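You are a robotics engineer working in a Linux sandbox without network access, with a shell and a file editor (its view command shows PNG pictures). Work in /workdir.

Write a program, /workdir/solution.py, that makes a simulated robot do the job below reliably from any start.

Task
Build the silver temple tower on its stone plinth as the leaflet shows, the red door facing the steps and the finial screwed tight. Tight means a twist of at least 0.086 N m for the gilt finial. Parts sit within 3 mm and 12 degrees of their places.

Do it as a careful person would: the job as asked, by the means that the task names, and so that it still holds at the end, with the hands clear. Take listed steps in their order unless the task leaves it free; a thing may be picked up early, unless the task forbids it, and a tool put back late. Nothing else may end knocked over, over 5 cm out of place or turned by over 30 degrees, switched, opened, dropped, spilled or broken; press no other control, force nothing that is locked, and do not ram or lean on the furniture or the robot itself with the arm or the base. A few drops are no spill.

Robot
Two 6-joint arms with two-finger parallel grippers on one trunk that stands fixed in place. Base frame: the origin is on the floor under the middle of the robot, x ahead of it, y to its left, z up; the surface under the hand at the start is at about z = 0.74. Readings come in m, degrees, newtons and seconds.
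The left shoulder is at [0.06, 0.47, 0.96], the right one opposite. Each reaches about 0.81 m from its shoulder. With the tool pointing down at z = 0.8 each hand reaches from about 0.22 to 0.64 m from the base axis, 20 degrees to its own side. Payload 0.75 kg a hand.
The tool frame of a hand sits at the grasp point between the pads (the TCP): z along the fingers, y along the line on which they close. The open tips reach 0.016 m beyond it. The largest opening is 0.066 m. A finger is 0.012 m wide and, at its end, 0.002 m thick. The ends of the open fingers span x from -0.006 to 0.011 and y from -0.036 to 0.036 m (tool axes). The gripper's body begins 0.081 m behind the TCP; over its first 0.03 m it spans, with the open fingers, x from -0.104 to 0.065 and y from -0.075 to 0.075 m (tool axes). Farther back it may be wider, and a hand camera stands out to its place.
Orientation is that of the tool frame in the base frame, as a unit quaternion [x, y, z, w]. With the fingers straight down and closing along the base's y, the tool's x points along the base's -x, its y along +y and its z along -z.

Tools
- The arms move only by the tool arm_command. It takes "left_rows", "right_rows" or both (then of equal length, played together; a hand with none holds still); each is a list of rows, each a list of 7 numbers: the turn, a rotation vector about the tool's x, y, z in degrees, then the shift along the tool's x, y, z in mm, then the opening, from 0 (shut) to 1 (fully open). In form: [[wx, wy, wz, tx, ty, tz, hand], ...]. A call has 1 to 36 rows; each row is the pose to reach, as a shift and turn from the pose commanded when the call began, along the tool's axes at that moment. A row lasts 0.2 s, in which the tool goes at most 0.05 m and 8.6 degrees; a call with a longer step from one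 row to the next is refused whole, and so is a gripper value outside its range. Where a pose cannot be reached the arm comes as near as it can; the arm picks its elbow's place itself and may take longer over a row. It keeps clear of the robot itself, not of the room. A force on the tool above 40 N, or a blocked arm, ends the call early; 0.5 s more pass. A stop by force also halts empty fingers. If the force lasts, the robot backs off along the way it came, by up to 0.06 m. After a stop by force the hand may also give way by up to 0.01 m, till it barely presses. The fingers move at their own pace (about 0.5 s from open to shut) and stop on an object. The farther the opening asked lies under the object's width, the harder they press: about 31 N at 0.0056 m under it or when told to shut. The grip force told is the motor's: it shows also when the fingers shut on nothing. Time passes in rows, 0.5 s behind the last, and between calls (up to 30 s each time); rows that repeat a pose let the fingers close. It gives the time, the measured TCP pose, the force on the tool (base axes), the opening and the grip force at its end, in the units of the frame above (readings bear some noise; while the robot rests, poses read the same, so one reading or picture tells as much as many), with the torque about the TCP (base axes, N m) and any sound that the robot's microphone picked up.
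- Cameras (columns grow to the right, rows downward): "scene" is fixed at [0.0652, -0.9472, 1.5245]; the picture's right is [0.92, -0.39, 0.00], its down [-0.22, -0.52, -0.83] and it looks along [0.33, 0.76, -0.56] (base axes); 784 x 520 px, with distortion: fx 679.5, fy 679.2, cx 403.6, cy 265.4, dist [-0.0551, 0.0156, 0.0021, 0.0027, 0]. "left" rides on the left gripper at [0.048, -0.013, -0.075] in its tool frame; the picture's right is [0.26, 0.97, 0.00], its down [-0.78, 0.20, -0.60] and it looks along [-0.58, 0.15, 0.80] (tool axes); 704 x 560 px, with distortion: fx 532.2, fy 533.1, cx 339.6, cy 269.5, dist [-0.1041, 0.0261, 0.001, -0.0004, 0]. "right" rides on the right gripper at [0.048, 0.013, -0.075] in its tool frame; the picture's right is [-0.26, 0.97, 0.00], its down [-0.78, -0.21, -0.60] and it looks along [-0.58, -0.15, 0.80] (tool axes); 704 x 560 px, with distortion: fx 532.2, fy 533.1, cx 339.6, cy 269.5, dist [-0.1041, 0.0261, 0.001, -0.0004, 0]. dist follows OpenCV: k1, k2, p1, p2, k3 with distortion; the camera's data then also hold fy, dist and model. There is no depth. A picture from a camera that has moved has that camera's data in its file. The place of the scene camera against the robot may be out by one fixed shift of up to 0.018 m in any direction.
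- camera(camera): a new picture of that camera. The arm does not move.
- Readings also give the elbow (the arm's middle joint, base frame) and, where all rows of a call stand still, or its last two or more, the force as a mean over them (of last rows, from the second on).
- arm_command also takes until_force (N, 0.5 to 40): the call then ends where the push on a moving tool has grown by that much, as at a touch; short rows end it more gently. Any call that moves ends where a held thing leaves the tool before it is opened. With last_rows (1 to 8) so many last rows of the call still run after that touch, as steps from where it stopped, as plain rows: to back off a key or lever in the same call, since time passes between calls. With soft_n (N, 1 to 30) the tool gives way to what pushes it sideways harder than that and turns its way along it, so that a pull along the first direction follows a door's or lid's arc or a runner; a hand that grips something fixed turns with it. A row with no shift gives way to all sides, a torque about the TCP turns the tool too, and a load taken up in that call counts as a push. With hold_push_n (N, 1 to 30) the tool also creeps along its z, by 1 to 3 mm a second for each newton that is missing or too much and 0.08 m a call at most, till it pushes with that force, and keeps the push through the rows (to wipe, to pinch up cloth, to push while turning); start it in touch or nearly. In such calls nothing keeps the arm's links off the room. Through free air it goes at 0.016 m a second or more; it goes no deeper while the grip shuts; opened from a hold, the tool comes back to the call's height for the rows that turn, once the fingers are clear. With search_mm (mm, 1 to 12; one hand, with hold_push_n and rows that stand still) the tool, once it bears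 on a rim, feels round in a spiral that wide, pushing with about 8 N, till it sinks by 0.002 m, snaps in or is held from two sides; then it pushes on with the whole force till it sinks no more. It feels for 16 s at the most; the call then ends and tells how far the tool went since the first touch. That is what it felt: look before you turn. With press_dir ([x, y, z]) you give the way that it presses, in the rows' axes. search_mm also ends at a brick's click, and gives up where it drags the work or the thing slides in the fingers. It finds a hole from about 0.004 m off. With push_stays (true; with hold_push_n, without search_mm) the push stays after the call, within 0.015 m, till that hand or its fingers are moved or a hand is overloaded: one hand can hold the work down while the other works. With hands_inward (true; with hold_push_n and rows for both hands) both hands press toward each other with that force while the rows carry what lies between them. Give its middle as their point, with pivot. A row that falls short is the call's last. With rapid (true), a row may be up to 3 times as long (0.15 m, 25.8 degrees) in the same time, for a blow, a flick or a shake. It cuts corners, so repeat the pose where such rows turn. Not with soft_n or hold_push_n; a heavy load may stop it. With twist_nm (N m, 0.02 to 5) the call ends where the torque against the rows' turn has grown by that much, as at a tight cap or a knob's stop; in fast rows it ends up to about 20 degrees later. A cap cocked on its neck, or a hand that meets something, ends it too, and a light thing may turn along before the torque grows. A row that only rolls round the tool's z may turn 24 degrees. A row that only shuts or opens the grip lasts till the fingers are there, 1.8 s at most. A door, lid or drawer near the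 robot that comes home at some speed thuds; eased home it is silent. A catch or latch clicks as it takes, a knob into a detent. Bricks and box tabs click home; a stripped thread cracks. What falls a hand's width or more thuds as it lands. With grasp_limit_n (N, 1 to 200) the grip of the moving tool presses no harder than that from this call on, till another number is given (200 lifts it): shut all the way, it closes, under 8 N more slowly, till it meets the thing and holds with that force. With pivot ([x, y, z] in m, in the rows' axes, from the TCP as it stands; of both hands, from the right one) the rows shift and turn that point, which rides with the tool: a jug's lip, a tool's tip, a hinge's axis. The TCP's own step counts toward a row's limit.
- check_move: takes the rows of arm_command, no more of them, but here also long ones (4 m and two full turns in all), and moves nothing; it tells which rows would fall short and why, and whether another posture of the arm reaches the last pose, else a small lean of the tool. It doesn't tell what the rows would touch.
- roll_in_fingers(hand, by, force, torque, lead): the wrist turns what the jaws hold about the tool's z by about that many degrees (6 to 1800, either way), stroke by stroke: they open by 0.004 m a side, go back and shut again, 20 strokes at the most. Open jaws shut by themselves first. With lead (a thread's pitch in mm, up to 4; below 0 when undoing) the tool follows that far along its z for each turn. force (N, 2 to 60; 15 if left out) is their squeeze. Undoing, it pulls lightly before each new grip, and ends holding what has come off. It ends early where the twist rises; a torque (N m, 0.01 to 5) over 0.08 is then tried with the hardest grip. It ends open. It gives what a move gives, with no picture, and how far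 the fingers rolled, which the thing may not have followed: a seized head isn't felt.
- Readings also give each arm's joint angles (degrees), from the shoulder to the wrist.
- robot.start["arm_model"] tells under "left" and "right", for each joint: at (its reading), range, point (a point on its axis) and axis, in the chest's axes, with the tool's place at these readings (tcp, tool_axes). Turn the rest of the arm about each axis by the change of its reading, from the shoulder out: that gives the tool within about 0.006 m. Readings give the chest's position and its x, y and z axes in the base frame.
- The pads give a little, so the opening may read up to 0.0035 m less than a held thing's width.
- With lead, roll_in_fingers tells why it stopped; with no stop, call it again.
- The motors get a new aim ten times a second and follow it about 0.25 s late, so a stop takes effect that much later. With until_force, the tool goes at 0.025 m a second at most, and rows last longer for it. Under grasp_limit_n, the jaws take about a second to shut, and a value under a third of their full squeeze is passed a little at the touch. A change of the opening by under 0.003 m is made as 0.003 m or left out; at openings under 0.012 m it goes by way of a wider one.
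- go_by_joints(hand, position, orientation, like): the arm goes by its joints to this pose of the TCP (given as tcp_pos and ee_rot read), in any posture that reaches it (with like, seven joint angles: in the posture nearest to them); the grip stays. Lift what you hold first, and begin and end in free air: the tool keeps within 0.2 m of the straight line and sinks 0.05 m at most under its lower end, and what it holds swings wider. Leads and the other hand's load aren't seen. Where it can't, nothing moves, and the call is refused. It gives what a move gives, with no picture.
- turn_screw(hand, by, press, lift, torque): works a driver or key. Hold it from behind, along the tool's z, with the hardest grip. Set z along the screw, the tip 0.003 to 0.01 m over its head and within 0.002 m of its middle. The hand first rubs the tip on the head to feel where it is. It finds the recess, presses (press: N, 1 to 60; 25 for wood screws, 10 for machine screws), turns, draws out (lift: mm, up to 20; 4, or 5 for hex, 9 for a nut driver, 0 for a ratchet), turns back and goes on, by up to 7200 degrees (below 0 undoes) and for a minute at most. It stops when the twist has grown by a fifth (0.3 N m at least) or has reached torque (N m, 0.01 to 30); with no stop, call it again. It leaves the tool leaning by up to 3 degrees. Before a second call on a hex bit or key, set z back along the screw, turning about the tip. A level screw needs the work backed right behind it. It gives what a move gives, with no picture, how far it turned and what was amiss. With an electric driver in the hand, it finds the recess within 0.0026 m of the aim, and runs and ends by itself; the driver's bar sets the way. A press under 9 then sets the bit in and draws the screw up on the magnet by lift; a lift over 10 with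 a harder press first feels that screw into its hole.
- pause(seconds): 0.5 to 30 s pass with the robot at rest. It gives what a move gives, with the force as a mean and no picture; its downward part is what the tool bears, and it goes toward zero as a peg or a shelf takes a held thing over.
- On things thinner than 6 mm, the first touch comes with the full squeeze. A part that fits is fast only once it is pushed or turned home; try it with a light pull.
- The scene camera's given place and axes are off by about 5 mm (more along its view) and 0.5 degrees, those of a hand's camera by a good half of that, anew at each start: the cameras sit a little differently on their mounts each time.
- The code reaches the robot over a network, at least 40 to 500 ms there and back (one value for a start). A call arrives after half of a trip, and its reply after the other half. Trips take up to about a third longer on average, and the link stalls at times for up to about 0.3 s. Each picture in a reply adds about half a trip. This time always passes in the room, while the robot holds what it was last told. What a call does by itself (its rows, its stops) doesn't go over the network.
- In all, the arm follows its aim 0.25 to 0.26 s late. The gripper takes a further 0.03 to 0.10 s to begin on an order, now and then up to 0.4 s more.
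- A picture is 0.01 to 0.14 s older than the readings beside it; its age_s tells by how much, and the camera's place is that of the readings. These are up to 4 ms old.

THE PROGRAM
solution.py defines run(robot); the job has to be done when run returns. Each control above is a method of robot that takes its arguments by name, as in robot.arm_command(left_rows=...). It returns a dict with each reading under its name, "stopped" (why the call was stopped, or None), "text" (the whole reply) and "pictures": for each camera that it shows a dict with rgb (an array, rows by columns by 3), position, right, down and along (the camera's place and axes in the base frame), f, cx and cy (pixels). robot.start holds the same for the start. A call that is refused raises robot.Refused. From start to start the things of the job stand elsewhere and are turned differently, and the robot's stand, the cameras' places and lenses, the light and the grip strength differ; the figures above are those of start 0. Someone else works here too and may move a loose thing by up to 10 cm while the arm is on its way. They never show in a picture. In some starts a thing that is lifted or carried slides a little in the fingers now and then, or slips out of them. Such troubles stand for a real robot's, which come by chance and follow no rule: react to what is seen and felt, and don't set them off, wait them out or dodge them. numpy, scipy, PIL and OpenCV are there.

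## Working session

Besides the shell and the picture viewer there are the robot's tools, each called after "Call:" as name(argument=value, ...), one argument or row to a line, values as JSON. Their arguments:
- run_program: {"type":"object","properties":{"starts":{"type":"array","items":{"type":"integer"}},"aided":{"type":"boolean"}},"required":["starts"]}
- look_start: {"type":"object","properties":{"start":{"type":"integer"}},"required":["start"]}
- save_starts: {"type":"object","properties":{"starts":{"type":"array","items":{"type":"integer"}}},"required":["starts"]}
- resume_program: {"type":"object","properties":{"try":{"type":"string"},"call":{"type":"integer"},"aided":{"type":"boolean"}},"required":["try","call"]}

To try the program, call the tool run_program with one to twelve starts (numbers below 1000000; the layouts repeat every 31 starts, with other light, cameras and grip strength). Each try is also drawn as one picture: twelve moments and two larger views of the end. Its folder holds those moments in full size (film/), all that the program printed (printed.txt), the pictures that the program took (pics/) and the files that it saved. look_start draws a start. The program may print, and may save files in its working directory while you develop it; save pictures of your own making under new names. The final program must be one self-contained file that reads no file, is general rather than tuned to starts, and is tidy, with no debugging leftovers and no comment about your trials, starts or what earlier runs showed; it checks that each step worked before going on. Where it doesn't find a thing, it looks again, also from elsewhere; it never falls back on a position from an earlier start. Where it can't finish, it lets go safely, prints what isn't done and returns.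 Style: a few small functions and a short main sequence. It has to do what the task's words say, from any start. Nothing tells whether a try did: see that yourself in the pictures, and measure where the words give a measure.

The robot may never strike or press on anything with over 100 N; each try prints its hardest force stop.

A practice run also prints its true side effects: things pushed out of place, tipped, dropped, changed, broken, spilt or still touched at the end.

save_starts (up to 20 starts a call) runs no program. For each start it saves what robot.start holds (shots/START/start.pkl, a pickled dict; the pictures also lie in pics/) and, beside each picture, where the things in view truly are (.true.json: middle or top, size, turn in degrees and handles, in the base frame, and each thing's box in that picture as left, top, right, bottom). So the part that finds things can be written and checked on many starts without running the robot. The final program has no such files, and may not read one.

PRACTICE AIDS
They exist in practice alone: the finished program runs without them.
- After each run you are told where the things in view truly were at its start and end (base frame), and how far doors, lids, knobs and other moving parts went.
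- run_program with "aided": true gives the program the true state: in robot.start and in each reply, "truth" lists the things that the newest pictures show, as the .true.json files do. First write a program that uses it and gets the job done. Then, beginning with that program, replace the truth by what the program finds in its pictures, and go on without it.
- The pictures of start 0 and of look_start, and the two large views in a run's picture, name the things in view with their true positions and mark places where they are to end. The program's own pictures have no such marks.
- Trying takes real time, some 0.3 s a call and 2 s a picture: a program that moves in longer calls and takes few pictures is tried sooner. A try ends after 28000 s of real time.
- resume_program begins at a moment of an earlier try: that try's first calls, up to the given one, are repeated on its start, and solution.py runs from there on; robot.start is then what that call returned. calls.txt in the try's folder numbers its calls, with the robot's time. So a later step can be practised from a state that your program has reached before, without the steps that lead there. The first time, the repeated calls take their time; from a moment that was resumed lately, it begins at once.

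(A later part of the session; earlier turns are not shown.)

```bash
cd /workdir && wc -l src/*.py && cat src/a0_head.py src/a1_const.py src/b1_geom.py src/b2_hand.py src/c_arm.py
```

```text
   15 src/a0_head.py
   25 src/a1_const.py
   78 src/b1_geom.py
   22 src/b2_hand.py
  158 src/c_arm.py
   91 src/d_calib.py
   80 src/e_shape.py
  133 src/f_bench.py
  192 src/g_survey.py
  113 src/h_plan.py
   62 src/i_moves.py
   87 src/j_tower.py
   20 src/k_finial.py
   86 src/l_plinth.py
   51 src/z_main.py
 1213 total
"""Builds the silver temple tower: threads each part onto the plinth's rod, then screws the finial on.

Lengths are in metres, angles in degrees, poses are 4x4 matrices in the base frame. The arms'
readings are some degrees out, so each arm is first calibrated on the holes of the parts.
"""
import copy
import itertools
from dataclasses import dataclass, replace

import cv2
import numpy as np
from numpy.linalg import inv, norm
from scipy.optimize import least_squares, linear_sum_assignment
from scipy.spatial.transform import Rotation

TABLE = 0.74

# The arms: link lengths, joint senses and limits, and the joint poses for surveying and resting.
UPPER_ARM, FOREARM, HAND, CRANK = 0.30594, 0.3, 0.2, 11.31
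SENSE = {"left": np.array([-1, 1, 1, -1, 1, -1]), "right": np.ones(6)}
LOWEST, HIGHEST = np.array([-60, -95, 26, -160, 15, -173]), np.array([125, 68.5, 160, 160, 123, 173])
REST = np.array([5, -35, 110, 0, 80, 0.0])
SURVEY = np.array([[30, 3, 81, 5, 73, 153], [66, 16, 69, -1, 69, 136], [-9, -5, 103, 53, 82, 76],
                   [53, 14, 79, 5, 113, 32], [30, 23, 64, 29, 111, 7], [60, 7, 76, -30, 102, -98],
                   [25, 2, 86, -27, 77, -99], [51, 17, 85, -47, 63, -119], [63, -2, 97, -33, 42, -144.0]])
# How far out the readings may be: six joints, the shoulder's shift and lean, the camera's shift and turn.
DOUBT = np.r_[1, 1, 1, 3, 1.5, 3, [0.004] * 3, 0.4, 0.4, 0.002, 0.002, 0.004, [0.25] * 3]

WIDEST = 0.066
HOLE = 0.007
UP = np.array([0, 0, 1.0])
CELL = 0.002
SLACK = np.array([0.03, 0.08, 0.06, 0.12, 0.1, 0.2])
HOVER = 0.06
ABOVE = 0.24
CRISP = 0.3
TABLE_TILTS, ROD_TILTS, RIGHTING_TILTS = (15, 0, 30, 40, -20, 46, -48), (37, 40, 33), (42, -46)
REACH = 0.545
STAND_FRONT, STAND_BOTTOM, STAND_TOP = 0.176, 0.775, 0.833
TRACE = 0.0005

# ---------------------------------------------------------------- poses and kinematics

def spin(axis, degrees):
    """Turn about the axis 0, 1 or 2; an array of angles gives an array of poses."""
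    angle = np.radians(degrees)
    i, j = (axis + 1) % 3, (axis + 2) % 3
    pose = np.zeros(np.shape(angle) + (4, 4)) + np.eye(4)
    pose[..., i, i] = pose[..., j, j] = np.cos(angle)
    pose[..., j, i], pose[..., i, j] = np.sin(angle), -np.sin(angle)
    return pose


def shift(x=0.0, y=0.0, z=0.0):
    pose = np.zeros(np.broadcast(x, y, z).shape + (4, 4)) + np.eye(4)
    pose[..., 0, 3], pose[..., 1, 3], pose[..., 2, 3] = x, y, z
    return pose


def nudge(six):
    """Pose from a shift and a rotation vector; an array of those gives an array of poses."""
    six = np.asarray(six, float)
    pose = np.zeros(six.shape[:-1] + (4, 4)) + np.eye(4)
    pose[..., :3, 3], pose[..., :3, :3] = six[..., :3], Rotation.from_rotvec(np.radians(six[..., 3:])).as_matrix()
    return pose


def between(a, b):
    """Shift and rotation vector that lead from pose a to pose b, along a's axes."""
    step = inv(a) @ b
    return np.r_[step[:3, 3], Rotation.from_matrix(step[:3, :3]).as_rotvec(degrees=True)]


def carry(pose, points):
    return np.asarray(points) @ np.swapaxes(pose[..., :3, :3], -1, -2) + pose[..., None, :3, 3]


def standing(x, y, yaw, z=TABLE):
    return shift(x, y, z) @ spin(2, yaw)


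def yaw_of(pose):
    return np.degrees(np.arctan2(pose[1, 0], pose[0, 0]))


def wrap(degrees, period=360):
    return (degrees + period / 2) % period - period / 2


def pointing(azimuth, tilt):
    """Tool turn with level pads; with a tilt above 0 the fingers lean toward the azimuth, camera on top."""
    return spin(2, azimuth) @ spin(0, 180) @ spin(1, tilt)


def links(side, joints):
    """Poses of the forearm's end and of the tool, relative to the shoulder."""
    q = np.moveaxis(np.asarray(joints) * SENSE[side], -1, 0)
    wrist = (spin(2, q[0]) @ spin(1, q[1] + CRANK) @ shift(z=UPPER_ARM)
             @ spin(1, q[2] - CRANK) @ shift(z=FOREARM))
    return wrist, wrist @ spin(2, q[3]) @ spin(1, q[4]) @ spin(2, q[5]) @ shift(z=HAND)


def solve(side, tool):
    """Joint angles for tool poses relative to the shoulder; out of reach the elbow comes out straight."""
    x, y, z = np.moveaxis((tool @ [0, 0, -HAND, 1])[..., :3], -1, 0)
    far, odd = norm([x, y, z], axis=0), UPPER_ARM ** 2 - FOREARM ** 2
    waist, line = np.degrees([np.arctan2(y, x), np.arctan2(np.hypot(x, y), z)])
    cosines = [(far ** 2 + odd) / (2 * UPPER_ARM * far), (far ** 2 - odd) / (2 * FOREARM * far)]
    up, down = np.degrees(np.arccos(np.clip(cosines, -1, 1)))
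    m = np.moveaxis(spin(1, -line - down) @ spin(2, -waist) @ tool, (-2, -1), (0, 1))
    wrist = np.arctan2(m[1, 2], m[0, 2]), np.arccos(np.clip(m[2, 2], -1, 1)), np.arctan2(m[2, 1], -m[2, 0])
    return np.stack([waist, line - up - CRANK, up + down + CRANK, *np.degrees(wrist)], -1) * SENSE[side]


def leeway(joints):
    """How far the joints are from their nearest limit."""
    return np.minimum(joints - LOWEST, HIGHEST - joints).min(-1)


def box_points(low, high, spacing=0.015):
    """Points on the faces of a box."""
    axes = [np.linspace(a, b, int((b - a) / spacing) + 2) for a, b in zip(low, high)]
    points = np.array(list(itertools.product(*axes)))
    return points[((points == low) | (points == high)).any(1)]


def fingers(opening):
    """Points on the two fingers, in the tool frame."""
    back = np.linspace(0, 0.08, 13)
    return np.array([[(0.003 + x * (0.006 + 0.24 * b), side * (opening / 2 + thick * (0.003 + 0.2 * b)), 0.016 - b)
                      for b in back for x in (-1, 0, 1) for thick in (0, 1)] for side in (-1, 1)])


GRIPPER = np.vstack([box_points((-0.03, -0.075, -0.115), (0.035, 0.075, -0.081)),
                     box_points((-0.094, -0.024, -0.127), (-0.03, 0.024, -0.1)),
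                     box_points((-0.104, -0.024, -0.135), (-0.1, 0.024, -0.127)),
                     box_points((0.045, -0.022, -0.092), (0.066, 0.022, -0.072)),
                     box_points((-0.035, -0.035, -0.235), (0.035, 0.035, -0.115), 0.025)])
SLEEVE = box_points((-0.035, -0.04, -0.28), (0.035, 0.04, 0), 0.03)


# ---------------------------------------------------------------- arms and cameras

class Mishap(Exception):
    """A step that did not work out and has to be tried afresh."""


def camera_pose(picture):
    pose = shift(*picture["position"])
    pose[:3, :3] = Rotation.from_matrix(np.c_[picture["right"], picture["down"], picture["along"]]).as_matrix()
    return pose


class Arm:
    """One arm, driven in joint space, with its calibration and the play of its joints."""

    def __init__(self, robot, side):
        self.robot, self.side = robot, side
        self.shoulder = shift(*np.add(robot.start["chest position"], robot.start["arm_model"][side]["point"][1]))
        self.fault = np.zeros(len(DOUBT))
        self.play = np.array([[-0.2, -1.9, -0.6, -0.3, -0.2, -0.3], [0.2, -0.2, 0.0, 0.3, 0.3, 0.3]])
        self.grip, self.held, self.origin = WIDEST, None, None
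        self.mount = inv(self.read(robot.start)) @ camera_pose(robot.start["pictures"][side])
        self.aim = self.goal = self.joints

    def read(self, reply):
        pose = links(self.side, np.delete(reply[f"{self.side}_joint angles"], 2))[1]
        pose[:3, 3] = reply[f"{self.side}_tcp_pos"]
        self.joints = solve(self.side, inv(self.shoulder) @ pose)
        self.opening = reply[f"{self.side}_opening"]
        return pose

    def root(self):
        return self.shoulder @ nudge(np.r_[self.fault[6:11], 0])

    def tool(self, joints=None):
        """True pose of the tool at these joint readings."""
        return self.root() @ links(self.side, (self.joints if joints is None else joints) + self.fault[:6])[1]

    def camera(self, joints=None):
        return self.tool(joints) @ self.mount @ nudge(self.fault[11:])

    def joints_for(self, pose):
        return solve(self.side, inv(self.root()) @ pose) - self.fault[:6]

    def look(self):
        return View(self, self.robot.camera(camera=self.side)["pictures"][self.side])

    def send(self, aims, **options):
        """Plays one row for each set of joint angles."""
        here = links(self.side, self.aim)[1]
        steps = [between(here, pose) for pose in links(self.side, aims)[1]]
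        rows = [np.r_[step[3:], step[:3] * 1000, min(self.grip / WIDEST, 1)].tolist() for step in steps]
        reply = self.robot.arm_command(**{f"{self.side}_rows": rows}, **options)
        self.read(reply)
        self.aim = aims[-1]
        if reply["stopped"]:
            self.aim = self.goal = self.joints
            raise Mishap(reply["stopped"])
        return reply

    def anchor(self):
        """Commands the present pose outright, so that later rows count from a known one."""
        pose = self.shoulder @ links(self.side, self.joints)[1]
        self.aim = self.goal = self.joints
        self.read(self.robot.go_by_joints(
            hand=self.side, position=pose[:3, 3].tolist(), like=np.insert(self.joints, 2, 0).tolist(),
            orientation=Rotation.from_matrix(pose[:3, :3]).as_quat().tolist()))

    def follow(self, path, stride=0.04, learn=False):
        """Runs through joint positions, leading each joint by its play, which is learnt on the way."""
        aims, here, lead, sense = [self.aim], self.joints, self.aim - self.joints, np.full(6, -1)
        for joints in path:
            moving = abs(joints - here) > SLACK
            sense = np.where(moving, joints > here, sense)
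            lead = np.where(moving, self.play[sense, range(6)], lead)
            here = np.where(moving, joints, here)
            aims += list(self.rows_between(aims[-1], here + lead, stride))
        aims = np.array(aims[1:] + aims[-1:] * 3)
        self.goal = path[-1]
        for first in range(0, len(aims), 20):
            self.send(aims[first:first + 20])
        for joint in np.flatnonzero((sense >= 0) & learn):
            self.play[sense[joint], joint] += np.clip(here[joint] - self.joints[joint], -0.3, 0.3) * 0.7

    def rows_between(self, start, end, stride):
        for count in itertools.count(1):
            aims = np.linspace(start, end, count + 1)
            poses = links(self.side, aims)[1]
            steps = inv(poses[:-1]) @ poses[1:]
            turns = Rotation.from_matrix(steps[:, :3, :3]).magnitude()
            if norm(steps[:, :3, 3], axis=1).max() < stride and np.degrees(turns.max()) < 8.3:
                return aims[1:]

    def line(self, start, end, stride=0.012):
        """Joint positions along a straight way between two poses."""
        step = between(start, end)
        count = int(max(norm(step[:3]) / stride, norm(step[3:]) / 5)) + 1
        return self.joints_for(start @ nudge(np.linspace(0, step, count + 1)[1:]))

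    def glide(self, pose, stride=0.012):
        self.follow(self.line(self.tool(self.goal), pose, stride))

    def settle(self, pose, tolerance=0.0005, tries=6):
        """Corrects until the tool stands over the pose."""
        for _ in range(tries):
            error = pose[:3, 3] - self.tool()[:3, 3]
            if norm(error * [1, 1, 0.5]) < tolerance:
                break
            self.follow([self.joints_for(pose)], learn=True)

    def set_grip(self, width, **options):
        self.grip = width
        self.send(np.array([self.aim] * 3), **options)


class View:
    """A picture of a hand's camera; its pose follows the arm's calibration."""

    def __init__(self, arm, picture):
        self.arm, self.rgb, self.dist = arm, picture["rgb"], np.array(picture["dist"], float)
        self.matrix = np.array([[picture["f"], 0, picture["cx"]], [0, picture["fy"], picture["cy"]], [0, 0, 1]])
        self.joints = solve(arm.side, inv(arm.shoulder) @ camera_pose(picture) @ inv(arm.mount))
        self.tones = cv2.GaussianBlur(np.log(self.rgb + np.float32(25)), (0, 0), 0.9)
        self.place()
        self.open = np.pad(np.ones(np.subtract(self.rgb.shape[:2], 8), np.float32), 4)
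        for finger in carry(arm.tool(self.joints), fingers(arm.opening)):
            self.hide(finger)

    def hide(self, points):
        """Leaves out the part of the picture that a body with these corners covers."""
        points = carry(inv(self.pose), points)
        pixels = (points / points[:, 2:] @ self.matrix.T)[points[:, 2] > 0.02, :2]
        cv2.fillConvexPoly(self.open, cv2.convexHull(pixels.astype(np.int32)), 0)

    def place(self):
        self.pose = self.arm.camera(self.joints)
        self.eye = self.pose[:3, 3]

    def project(self, points):
        """Pixels of points in the base frame; those far outside the picture get negative ones."""
        x, y, z = np.moveaxis((points - self.eye) @ self.pose[:3, :3], -1, 0)
        behind = np.hypot(x, y) > 1.1 * z
        x, y = x / np.maximum(z, 1e-3), y / np.maximum(z, 1e-3)
        (k1, k2, p1, p2, k3), r = self.dist, x * x + y * y
        gain = 1 + r * (k1 + r * (k2 + r * k3)) + 2 * (p1 * y + p2 * x)
        pixels = np.stack([x * gain + p2 * r, y * gain + p1 * r], -1) * self.matrix.diagonal()[:2]
        return np.where(behind[..., None], -99.0, pixels + self.matrix[:2, 2])

    def shows(self, point):
        return sample(self.open, self.project(point)) > 0.5

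    def cast(self, pixels, z):
        """Points at the height z that these pixels show."""
        flat = cv2.undistortPoints(np.reshape(pixels, (-1, 1, 2)).astype(float), self.matrix, self.dist)[:, 0]
        rays = np.c_[flat, np.ones(len(flat))] @ self.pose[:3, :3].T
        return self.eye + rays * ((z - self.eye[2]) / rays[:, 2])[:, None]
```

View /workdir/v/a.png

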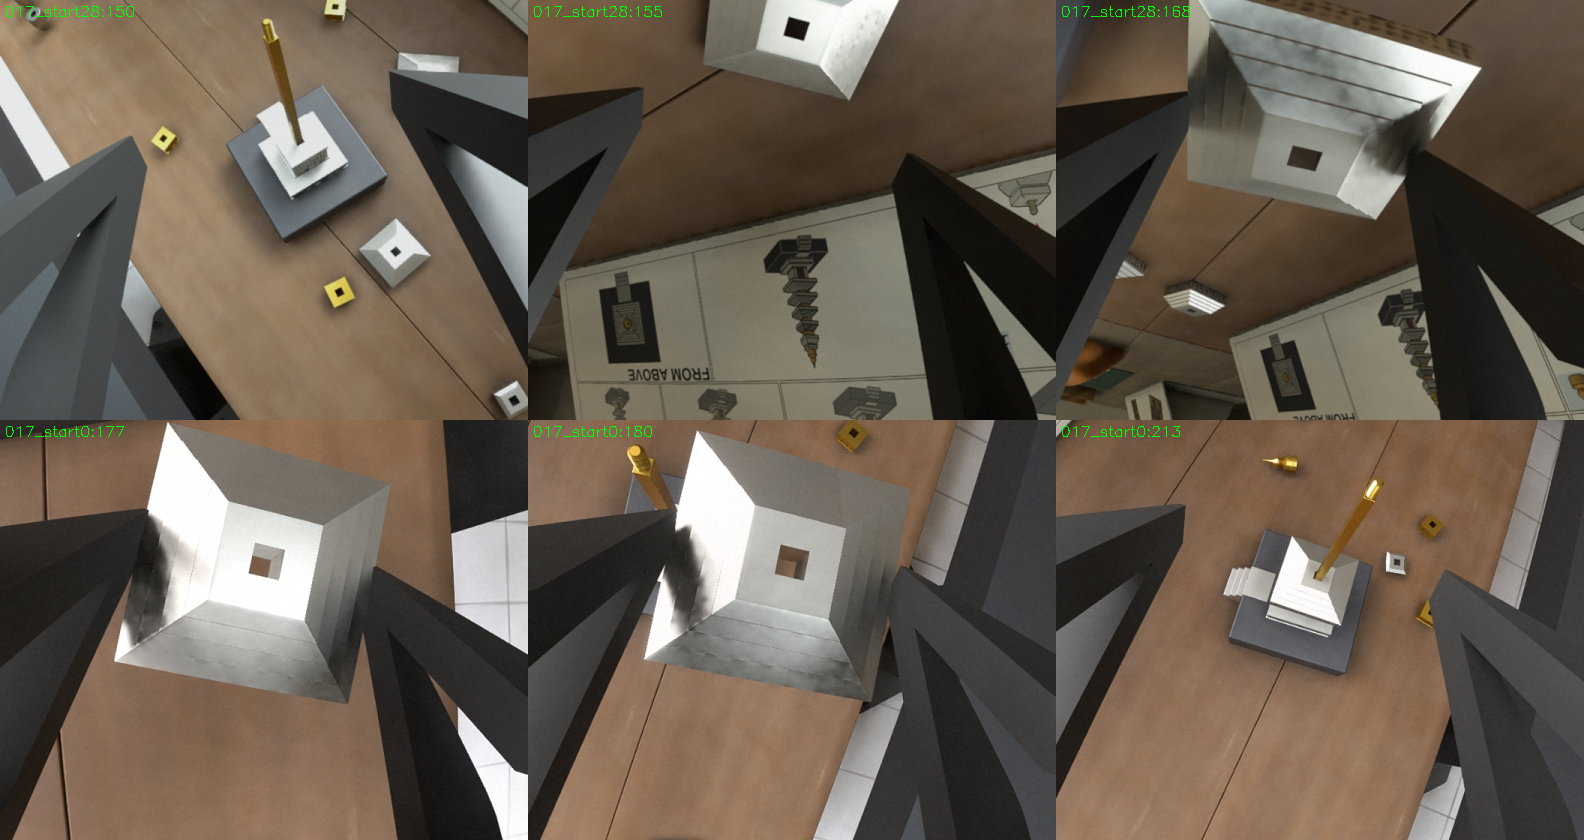

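```bash
cd /workdir && cat src/d_calib.py src/e_shape.py src/f_bench.py
```

```text
# ---------------------------------------------------------------- calibration on the parts' holes

def sample(image, pixels):
    """The image's values at an array of pixels; 0 outside it."""
    count = pixels.size // 2
    rows = np.resize(pixels.astype(np.float32), (count // 256 + 1, 256, 2))
    values = cv2.remap(image, rows, None, cv2.INTER_LINEAR).reshape((-1,) + image.shape[2:])
    return values[:count].reshape(pixels.shape[:-1] + image.shape[2:])


def table_grid(spacing, height):
    x, y = np.mgrid[0.12:0.75:spacing, -0.52:0.55:spacing]
    return np.dstack([x, y, np.full(x.shape, TABLE + height)])


PLANE = table_grid(CELL, 0)


def peaks(score, size, least):
    """Indices of the local maxima above a least value, the highest first."""
    found = (score == cv2.dilate(score, np.ones((size, size)))) & (score > least)
    return np.argwhere(found)[np.argsort(-score[found])]


def find_holes(view):
    """Pixels of small dark spots that are ringed by something brighter."""
    plane = table_grid(0.001, 0.015)
    pixels = view.project(plane)
    grey = sample(view.rgb[..., :2].mean(-1, dtype=np.float32), pixels)
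    middle = cv2.GaussianBlur(grey, (0, 0), 1.3)
    ring = cv2.erode(cv2.GaussianBlur(grey, (0, 0), 0.7), cv2.circle(np.zeros((15, 15), np.uint8), (7, 7), 7, 1))
    score = (ring - middle) / (ring + 10) * sample(view.open, pixels)
    around, spots = np.mgrid[-7:8, -7:8], []
    for i, j in peaks(score[7:-7, 7:-7], 9, 0.3) + 7:
        depth = ring[i, j] * 0.8 - grey[i - 7:i + 8, j - 7:j + 8]
        weight = np.clip(depth / max(ring[i, j] * 0.8 - middle[i, j] * 1.2, 1), 0, 1) * (norm(around, axis=0) < 7)
        spots.append(plane[i, j] + np.r_[(around * weight).sum((1, 2)) / weight.sum() * 0.001, 0])
    return view.project(np.reshape(spots, (-1, 3)))


class Marks:
    """Holes seen from many poses; adjusting them together with the arms' faults calibrates the arms."""

    def __init__(self, views, arms=()):
        self.arms, self.sightings = arms, []
        self.points, self.height, self.doubt = np.zeros((0, 3)), np.zeros(0), np.zeros(0)
        for view in views:
            self.add(view)

    def add(self, view):
        """Matches the view's holes with the known ones, keeps the others as new, and adjusts everything."""
        view.place()
        pixels = find_holes(view)
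        if not len(pixels):
            return
        marks = np.full(len(pixels), -1)
        if len(self.points):
            offsets = np.stack([view.cast(pixels, point[2]) - point for point in self.points], 1)[..., :2]
            trials = np.vstack([[0, 0], offsets[norm(offsets, axis=-1) < 0.05]])
            gaps = norm(offsets - trials[:, None, None], axis=-1)
            votes = np.exp(-(gaps.min(2) / 0.01) ** 2).sum(1) - (norm(trials, axis=1) / 0.04) ** 2
            gaps = gaps[votes.argmax()]
            marks = np.where(gaps.min(1) < 0.018, gaps.argmin(1), -1)
        known = marks >= 0
        self.sightings.append((view, marks[known], pixels[known]))
        if known.any():
            self.adjust()
        marks[~known] = len(self.points) + np.arange((~known).sum())
        if not known.all():
            self.points = np.vstack([self.points, view.cast(pixels[~known], TABLE + 0.015)])
            self.height = np.r_[self.height, np.full((~known).sum(), TABLE + 0.015)]
            self.doubt = np.r_[self.doubt, np.full((~known).sum(), 0.006)]
        self.sightings[-1] = (view, marks, pixels)

    def misfit(self, values):
        faults, points = np.split(values, [len(self.arms) * len(DOUBT)])
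        self.points = points.reshape(-1, 3)
        for arm, fault in zip(self.arms, faults.reshape(-1, len(DOUBT))):
            arm.fault = fault * DOUBT
        errors = []
        for view, marks, pixels in self.sightings:
            view.place()
            error = (view.project(self.points[marks]) - pixels) / 0.6
            errors.append((error / (1 + (error ** 2).sum(1, keepdims=True) / 4) ** 0.35).ravel())
        return np.concatenate(errors + [faults, (self.points[:, 2] - self.height) / self.doubt])

    def adjust(self):
        values = np.concatenate([arm.fault / DOUBT for arm in self.arms] + [self.points.ravel()])
        self.misfit(least_squares(self.misfit, values, x_scale="jac", ftol=1e-3, max_nfev=12).x)


# ---------------------------------------------------------------- shapes and their edges in pictures

class Shape:
    """A square or round body given by (half width, height) pairs, with points along its edges."""

    def __init__(self, name, millimetres, sides=4, hole=True):
        self.name, self.profile, self.round = name, np.array(millimetres) / 1000, sides > 4
        self.half, self.height = self.profile.max(0)
        turn = np.radians(np.arange(sides + 1) * 360 / sides + 45)
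        rim = np.c_[np.cos(turn), np.sin(turn)] / (1 if self.round else np.cos(np.pi / 4))
        rings = np.array([np.c_[rim * half, np.full(sides + 1, z)] for half, z in self.profile])
        walls = np.cross(rings[:-1, 1:] - rings[:-1, :-1], rings[1:, :-1] - rings[:-1, :-1])
        faces = np.concatenate([np.tile(-UP, (1, sides, 1)), walls, np.tile(UP, (1, sides, 1))])
        edges = []
        for k, s in itertools.product(range(len(rings)), range(sides)):
            edges.append((rings[k, s], rings[k, s + 1], faces[k, s], faces[k + 1, s], 0.6 * (not self.round)))
            if k:
                edges.append((rings[k - 1, s], rings[k, s], faces[k, s - 1], faces[k, s], 0.3 * (not self.round)))
            if hole and k in (0, len(rings) - 1):
                a, b = (np.r_[rim[s + n] * HOLE / 2, self.profile[k, 1]] for n in (0, 1))
                edges.append((a, b, faces[-1 if k else 0, 0], faces[-1 if k else 0, 0], 2.0))
        spread = []
        for a, b, one, other, crease in edges:
            count = int(norm(b - a) ** 0.5 / 0.02) + 1
            spread += [np.r_[a + (b - a) * (n + 0.5) / count, (b - a) / norm(b - a), one, other, crease,
                             norm(b - a) / count * 100] for n in range(count)]
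        self.edges = np.array(spread)

    def on(self, other, lowest):
        """This shape together with another, from this height upward."""
        both, edges = copy.copy(self), np.vstack([self.edges, other.edges])
        both.edges = edges[edges[:, 2] > lowest]
        return both

    def evidence(self, views, poses):
        """For each pose, how well the views show this shape's edges there, and how much edge was in sight."""
        total, seen = np.zeros((2, len(poses)))
        points, along, *faces, crease, length = np.split(self.edges, [3, 6, 9, 12, 13], axis=1)
        for view in views:
            rays = carry(inv(poses), [view.eye]) - points
            one, other = (np.einsum("pij,ij->pi", rays, normals) > 0 for normals in faces)
            weight = ((one ^ other) + (one & other) * crease.T) * length.T
            shown = np.nonzero(weight)
            pixels, ahead = (view.project(carry(poses, points + along * gap)[shown]) for gap in (0, 0.0005))
            across = (ahead - pixels)[:, ::-1] * [1, -1]
            across *= 1.2 / (norm(across, axis=1, keepdims=True) + 1e-9)
            step = norm(sample(view.tones, pixels + across) - sample(view.tones, pixels - across), axis=1)
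            weight = weight[shown] * sample(view.open, pixels)
            total += np.bincount(shown[0], weight * np.log((step + 0.05) / 0.17), len(poses))
            seen += np.bincount(shown[0], weight, len(poses))
        return total, seen

    def fit(self, views, pose, steps, reach=2):
        """The best pose near the given one, searched in shrinking steps, and how crisp its edges are."""
        free, best = np.flatnonzero(steps), np.zeros(np.count_nonzero(steps))
        top = shift(z=self.height)
        for scale in (1, 1, 0.5, 0.5, 0.25, 0.25, 0.12, 0.12, 0.06):
            grid = best + np.array(list(itertools.product(range(-reach, reach + 1), repeat=len(free)))) * scale
            trials = pose @ top @ nudge(grid @ np.diag(steps)[free]) @ inv(top)
            total, seen = self.evidence(views, trials)
            choice = (total - 0.03 * (grid ** 2).sum(1)).argmax()
            best, reach = grid[choice], 1
        return trials[choice], total[choice] / (seen[choice] + 1)


def roof(name, width):
    return Shape(f"{name} roof", [(width / 2, 0), (width / 2, 7), (11, 17)])


TERRACE, SHRINE = Shape("terrace", [(29, 0), (29, 14)]), Shape("shrine room", [(17, 0), (17, 30)])
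SPACER, CROWN = Shape("spacer", [(10, 0), (10, 11)]), Shape("crown block", [(11, 0), (11, 7.5), (8, 10)])
TOWER = [TERRACE, SHRINE, roof("widest", 58), SPACER, roof("wide", 51), SPACER, roof("medium", 44), SPACER,
         roof("narrow", 37), SPACER, roof("narrowest", 30), CROWN]
FINIAL = Shape("finial", [(9, 0), (9, 11), (3.5, 15.5), (6, 20), (2.5, 27), (0.5, 36)], 16, hole=False)
SLAB = Shape("plinth", [(55, 0), (55, 28)], hole=False)

ROD = Shape("rod", [(3, 160), (3, 208)], hole=False)
STUD = Shape("stud", [(2.5, 208), (2.5, 221), (1.5, 222)], 16, hole=False)


# ---------------------------------------------------------------- the bench and ways across it

@dataclass(eq=False)
class Thing:
    shape: Shape
    pose: np.ndarray
    door_known: bool = False

    def corners(self):
        half, height = self.shape.half, self.shape.height
        return carry(self.pose, list(itertools.product((-half, half), (-half, half), (0, height))))

    def middle(self):
        return self.corners().mean(0)

    def lying(self):
        return abs(self.pose[2, 2]) < 0.7

    def opening(self):
        return min(2 * self.shape.half + 0.014, WIDEST)


def footprint(plinth):
    steps = box_points((-0.015, -0.075, 0), (0.015, 0, SLAB.height), 1)
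    return np.vstack([Thing(SLAB, plinth).corners(), carry(plinth, steps)])


def lifted(tools, opening, height=HOVER):
    """Tool poses raised by this height; from under the edge of the robot's stand they also draw outward."""
    outward = np.clip(2 * (STAND_FRONT + 0.01 + 0.6 * opening - tools[..., 0, 3]), 0, 0.07)
    return shift(x=outward * (tools[..., 2, 3] < TABLE + 0.035) * height / HOVER, z=height) @ tools


def cells(points):
    """Rows and columns of the table's map for these points."""
    index = ((points[..., :2] - PLANE[0, 0, :2]) / CELL).round().astype(np.int32)
    return tuple(np.moveaxis(np.clip(index, 0, np.subtract(PLANE.shape[:2], 1)), -1, 0))


def paint(image, points, value):
    cv2.fillConvexPoly(image, cv2.convexHull(np.column_stack(cells(points)[::-1]).astype(np.int32)), float(value))


def disc(radius):
    return cv2.getStructuringElement(cv2.MORPH_ELLIPSE, (2 * round(radius / CELL) + 1,) * 2)


class Heights:
    """How high things reach over the table, for keeping the arms clear of them."""

    def __init__(self, bench, *without, tower=True):
        self.map, self.grown = bench.ground.copy(), {}
        solids = [thing.corners() for thing in bench.things if thing not in without]
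        if tower:
            solids += [footprint(bench.plinth),
                       carry(bench.plinth, box_points((-0.03, -0.03, 0), (0.03, 0.03, bench.level()), 1)),
                       carry(bench.plinth, box_points((-0.005, -0.005, 0), (0.005, 0.005, bench.summit()), 1))]
        for corners in sorted(solids, key=lambda points: points[:, 2].max()):
            paint(self.map, corners, corners[:, 2].max())

    def under(self, points, margin):
        """The greatest height within the margin around each point."""
        if margin not in self.grown:
            self.grown[margin] = cv2.dilate(self.map, disc(margin))
        return self.grown[margin][cells(points)]

    def avoids(self, points, beside, above):
        """For each set of points, whether it keeps these distances from everything, the robot's stand included."""
        x, z = points[..., 0], points[..., 2]
        at_stand = (x < STAND_FRONT + beside / 2 + 0.002) & (z > STAND_BOTTOM) & (z < STAND_TOP + above)
        return ((z > self.under(points, beside) + above) & ~at_stand).all(-1)

    def clear(self, arm, joints, opening, roomy=False):
        """For each joint position, whether the arm can take it without touching anything."""
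        fine = leeway(joints) > 0
        wrist, tool = (arm.root() @ pose for pose in links(arm.side, joints[fine] + arm.fault[:6]))
        body = np.concatenate([carry(tool, GRIPPER), carry(wrist, SLEEVE)], 1)
        tips = fingers(opening).reshape(-1, 3)
        tips = carry(tool, np.vstack([tips, arm.held.corners()]) if roomy and arm.held else tips)
        margins = ((0.022, 0.02), (0.02, 0.02)) if roomy else ((0.01, 0.005), (0.002, 0))
        fine[fine] = self.avoids(body, *margins[0]) & self.avoids(tips, *margins[1])
        return fine

    def ease(self, arm, tools, opening, rise=HOVER):
        """For each tool pose, how freely the arm comes down to it from that much higher; 0 where it cannot."""
        heights = np.linspace(0, rise, int(rise / 0.05) + 2)
        joints = arm.joints_for(np.array([lifted(tools.reshape(-1, 4, 4), opening, height) for height in heights]))
        ease = np.clip(leeway(joints).min(0), 0, 12) * (np.ptp(joints, axis=0).max(-1) < 90)
        for level in joints:
            ease[ease > 0] *= self.clear(arm, level[ease > 0], opening)
        return ease

    def way(self, arm, start, end):
        """Joint positions of a clear way, by lifting the arm at both ends as far as is needed."""
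        def leg(a, b, roomy):
            return self.clear(arm, np.linspace(a, b, int(abs(b - a).max() / 1.5) + 2)[1:], arm.grip, roomy).all()

        def exits(joints):
            lifted = joints + [[waist, -lift, bend, 0, 0, 0] for lift, bend, waist in itertools.product(
                (0, 6, 14, 25, 40), (0, 12, -12), (0, 8, -8))]
            return [via for via in lifted[self.clear(arm, lifted, arm.grip, True)] if leg(joints, via, False)][:16]

        pairs = itertools.product(exits(start), exits(end))
        for a, b in sorted(pairs, key=lambda pair: abs(pair[0] - start).sum() + abs(pair[1] - end).sum()):
            if leg(a, b, True):
                return [a, b, end]
        raise Mishap(f"no clear way for the {arm.side} arm")


class Bench:
    """What is known of the arms and of the job's things."""

    def __init__(self, robot):
        self.robot, self.arms = robot, [Arm(robot, side) for side in ("left", "right")]
        self.todo = TOWER + [FINIAL]
        self.things, self.plinth, self.ground = [], None, None
        self.surveyed = self.placed = False

    def level(self):
        """Height of the tower so far."""
        return SLAB.height + sum(shape.height for shape in TOWER[:len(TOWER) + 1 - len(self.todo)])

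    def summit(self):
        return STUD.height if len(self.todo) > 1 else self.level() + FINIAL.height

    def travel(self, arm, joints):
        """Moves one arm to a joint position, after sending the other one to rest."""
        for mover in sorted(self.arms, key=lambda each: each is arm):
            goal = joints if mover is arm else REST
            if abs(goal - mover.goal).max() > 0.1:
                mover.follow(Heights(self).way(mover, mover.goal, goal) if self.ground is not None else [goal], learn=True)
```

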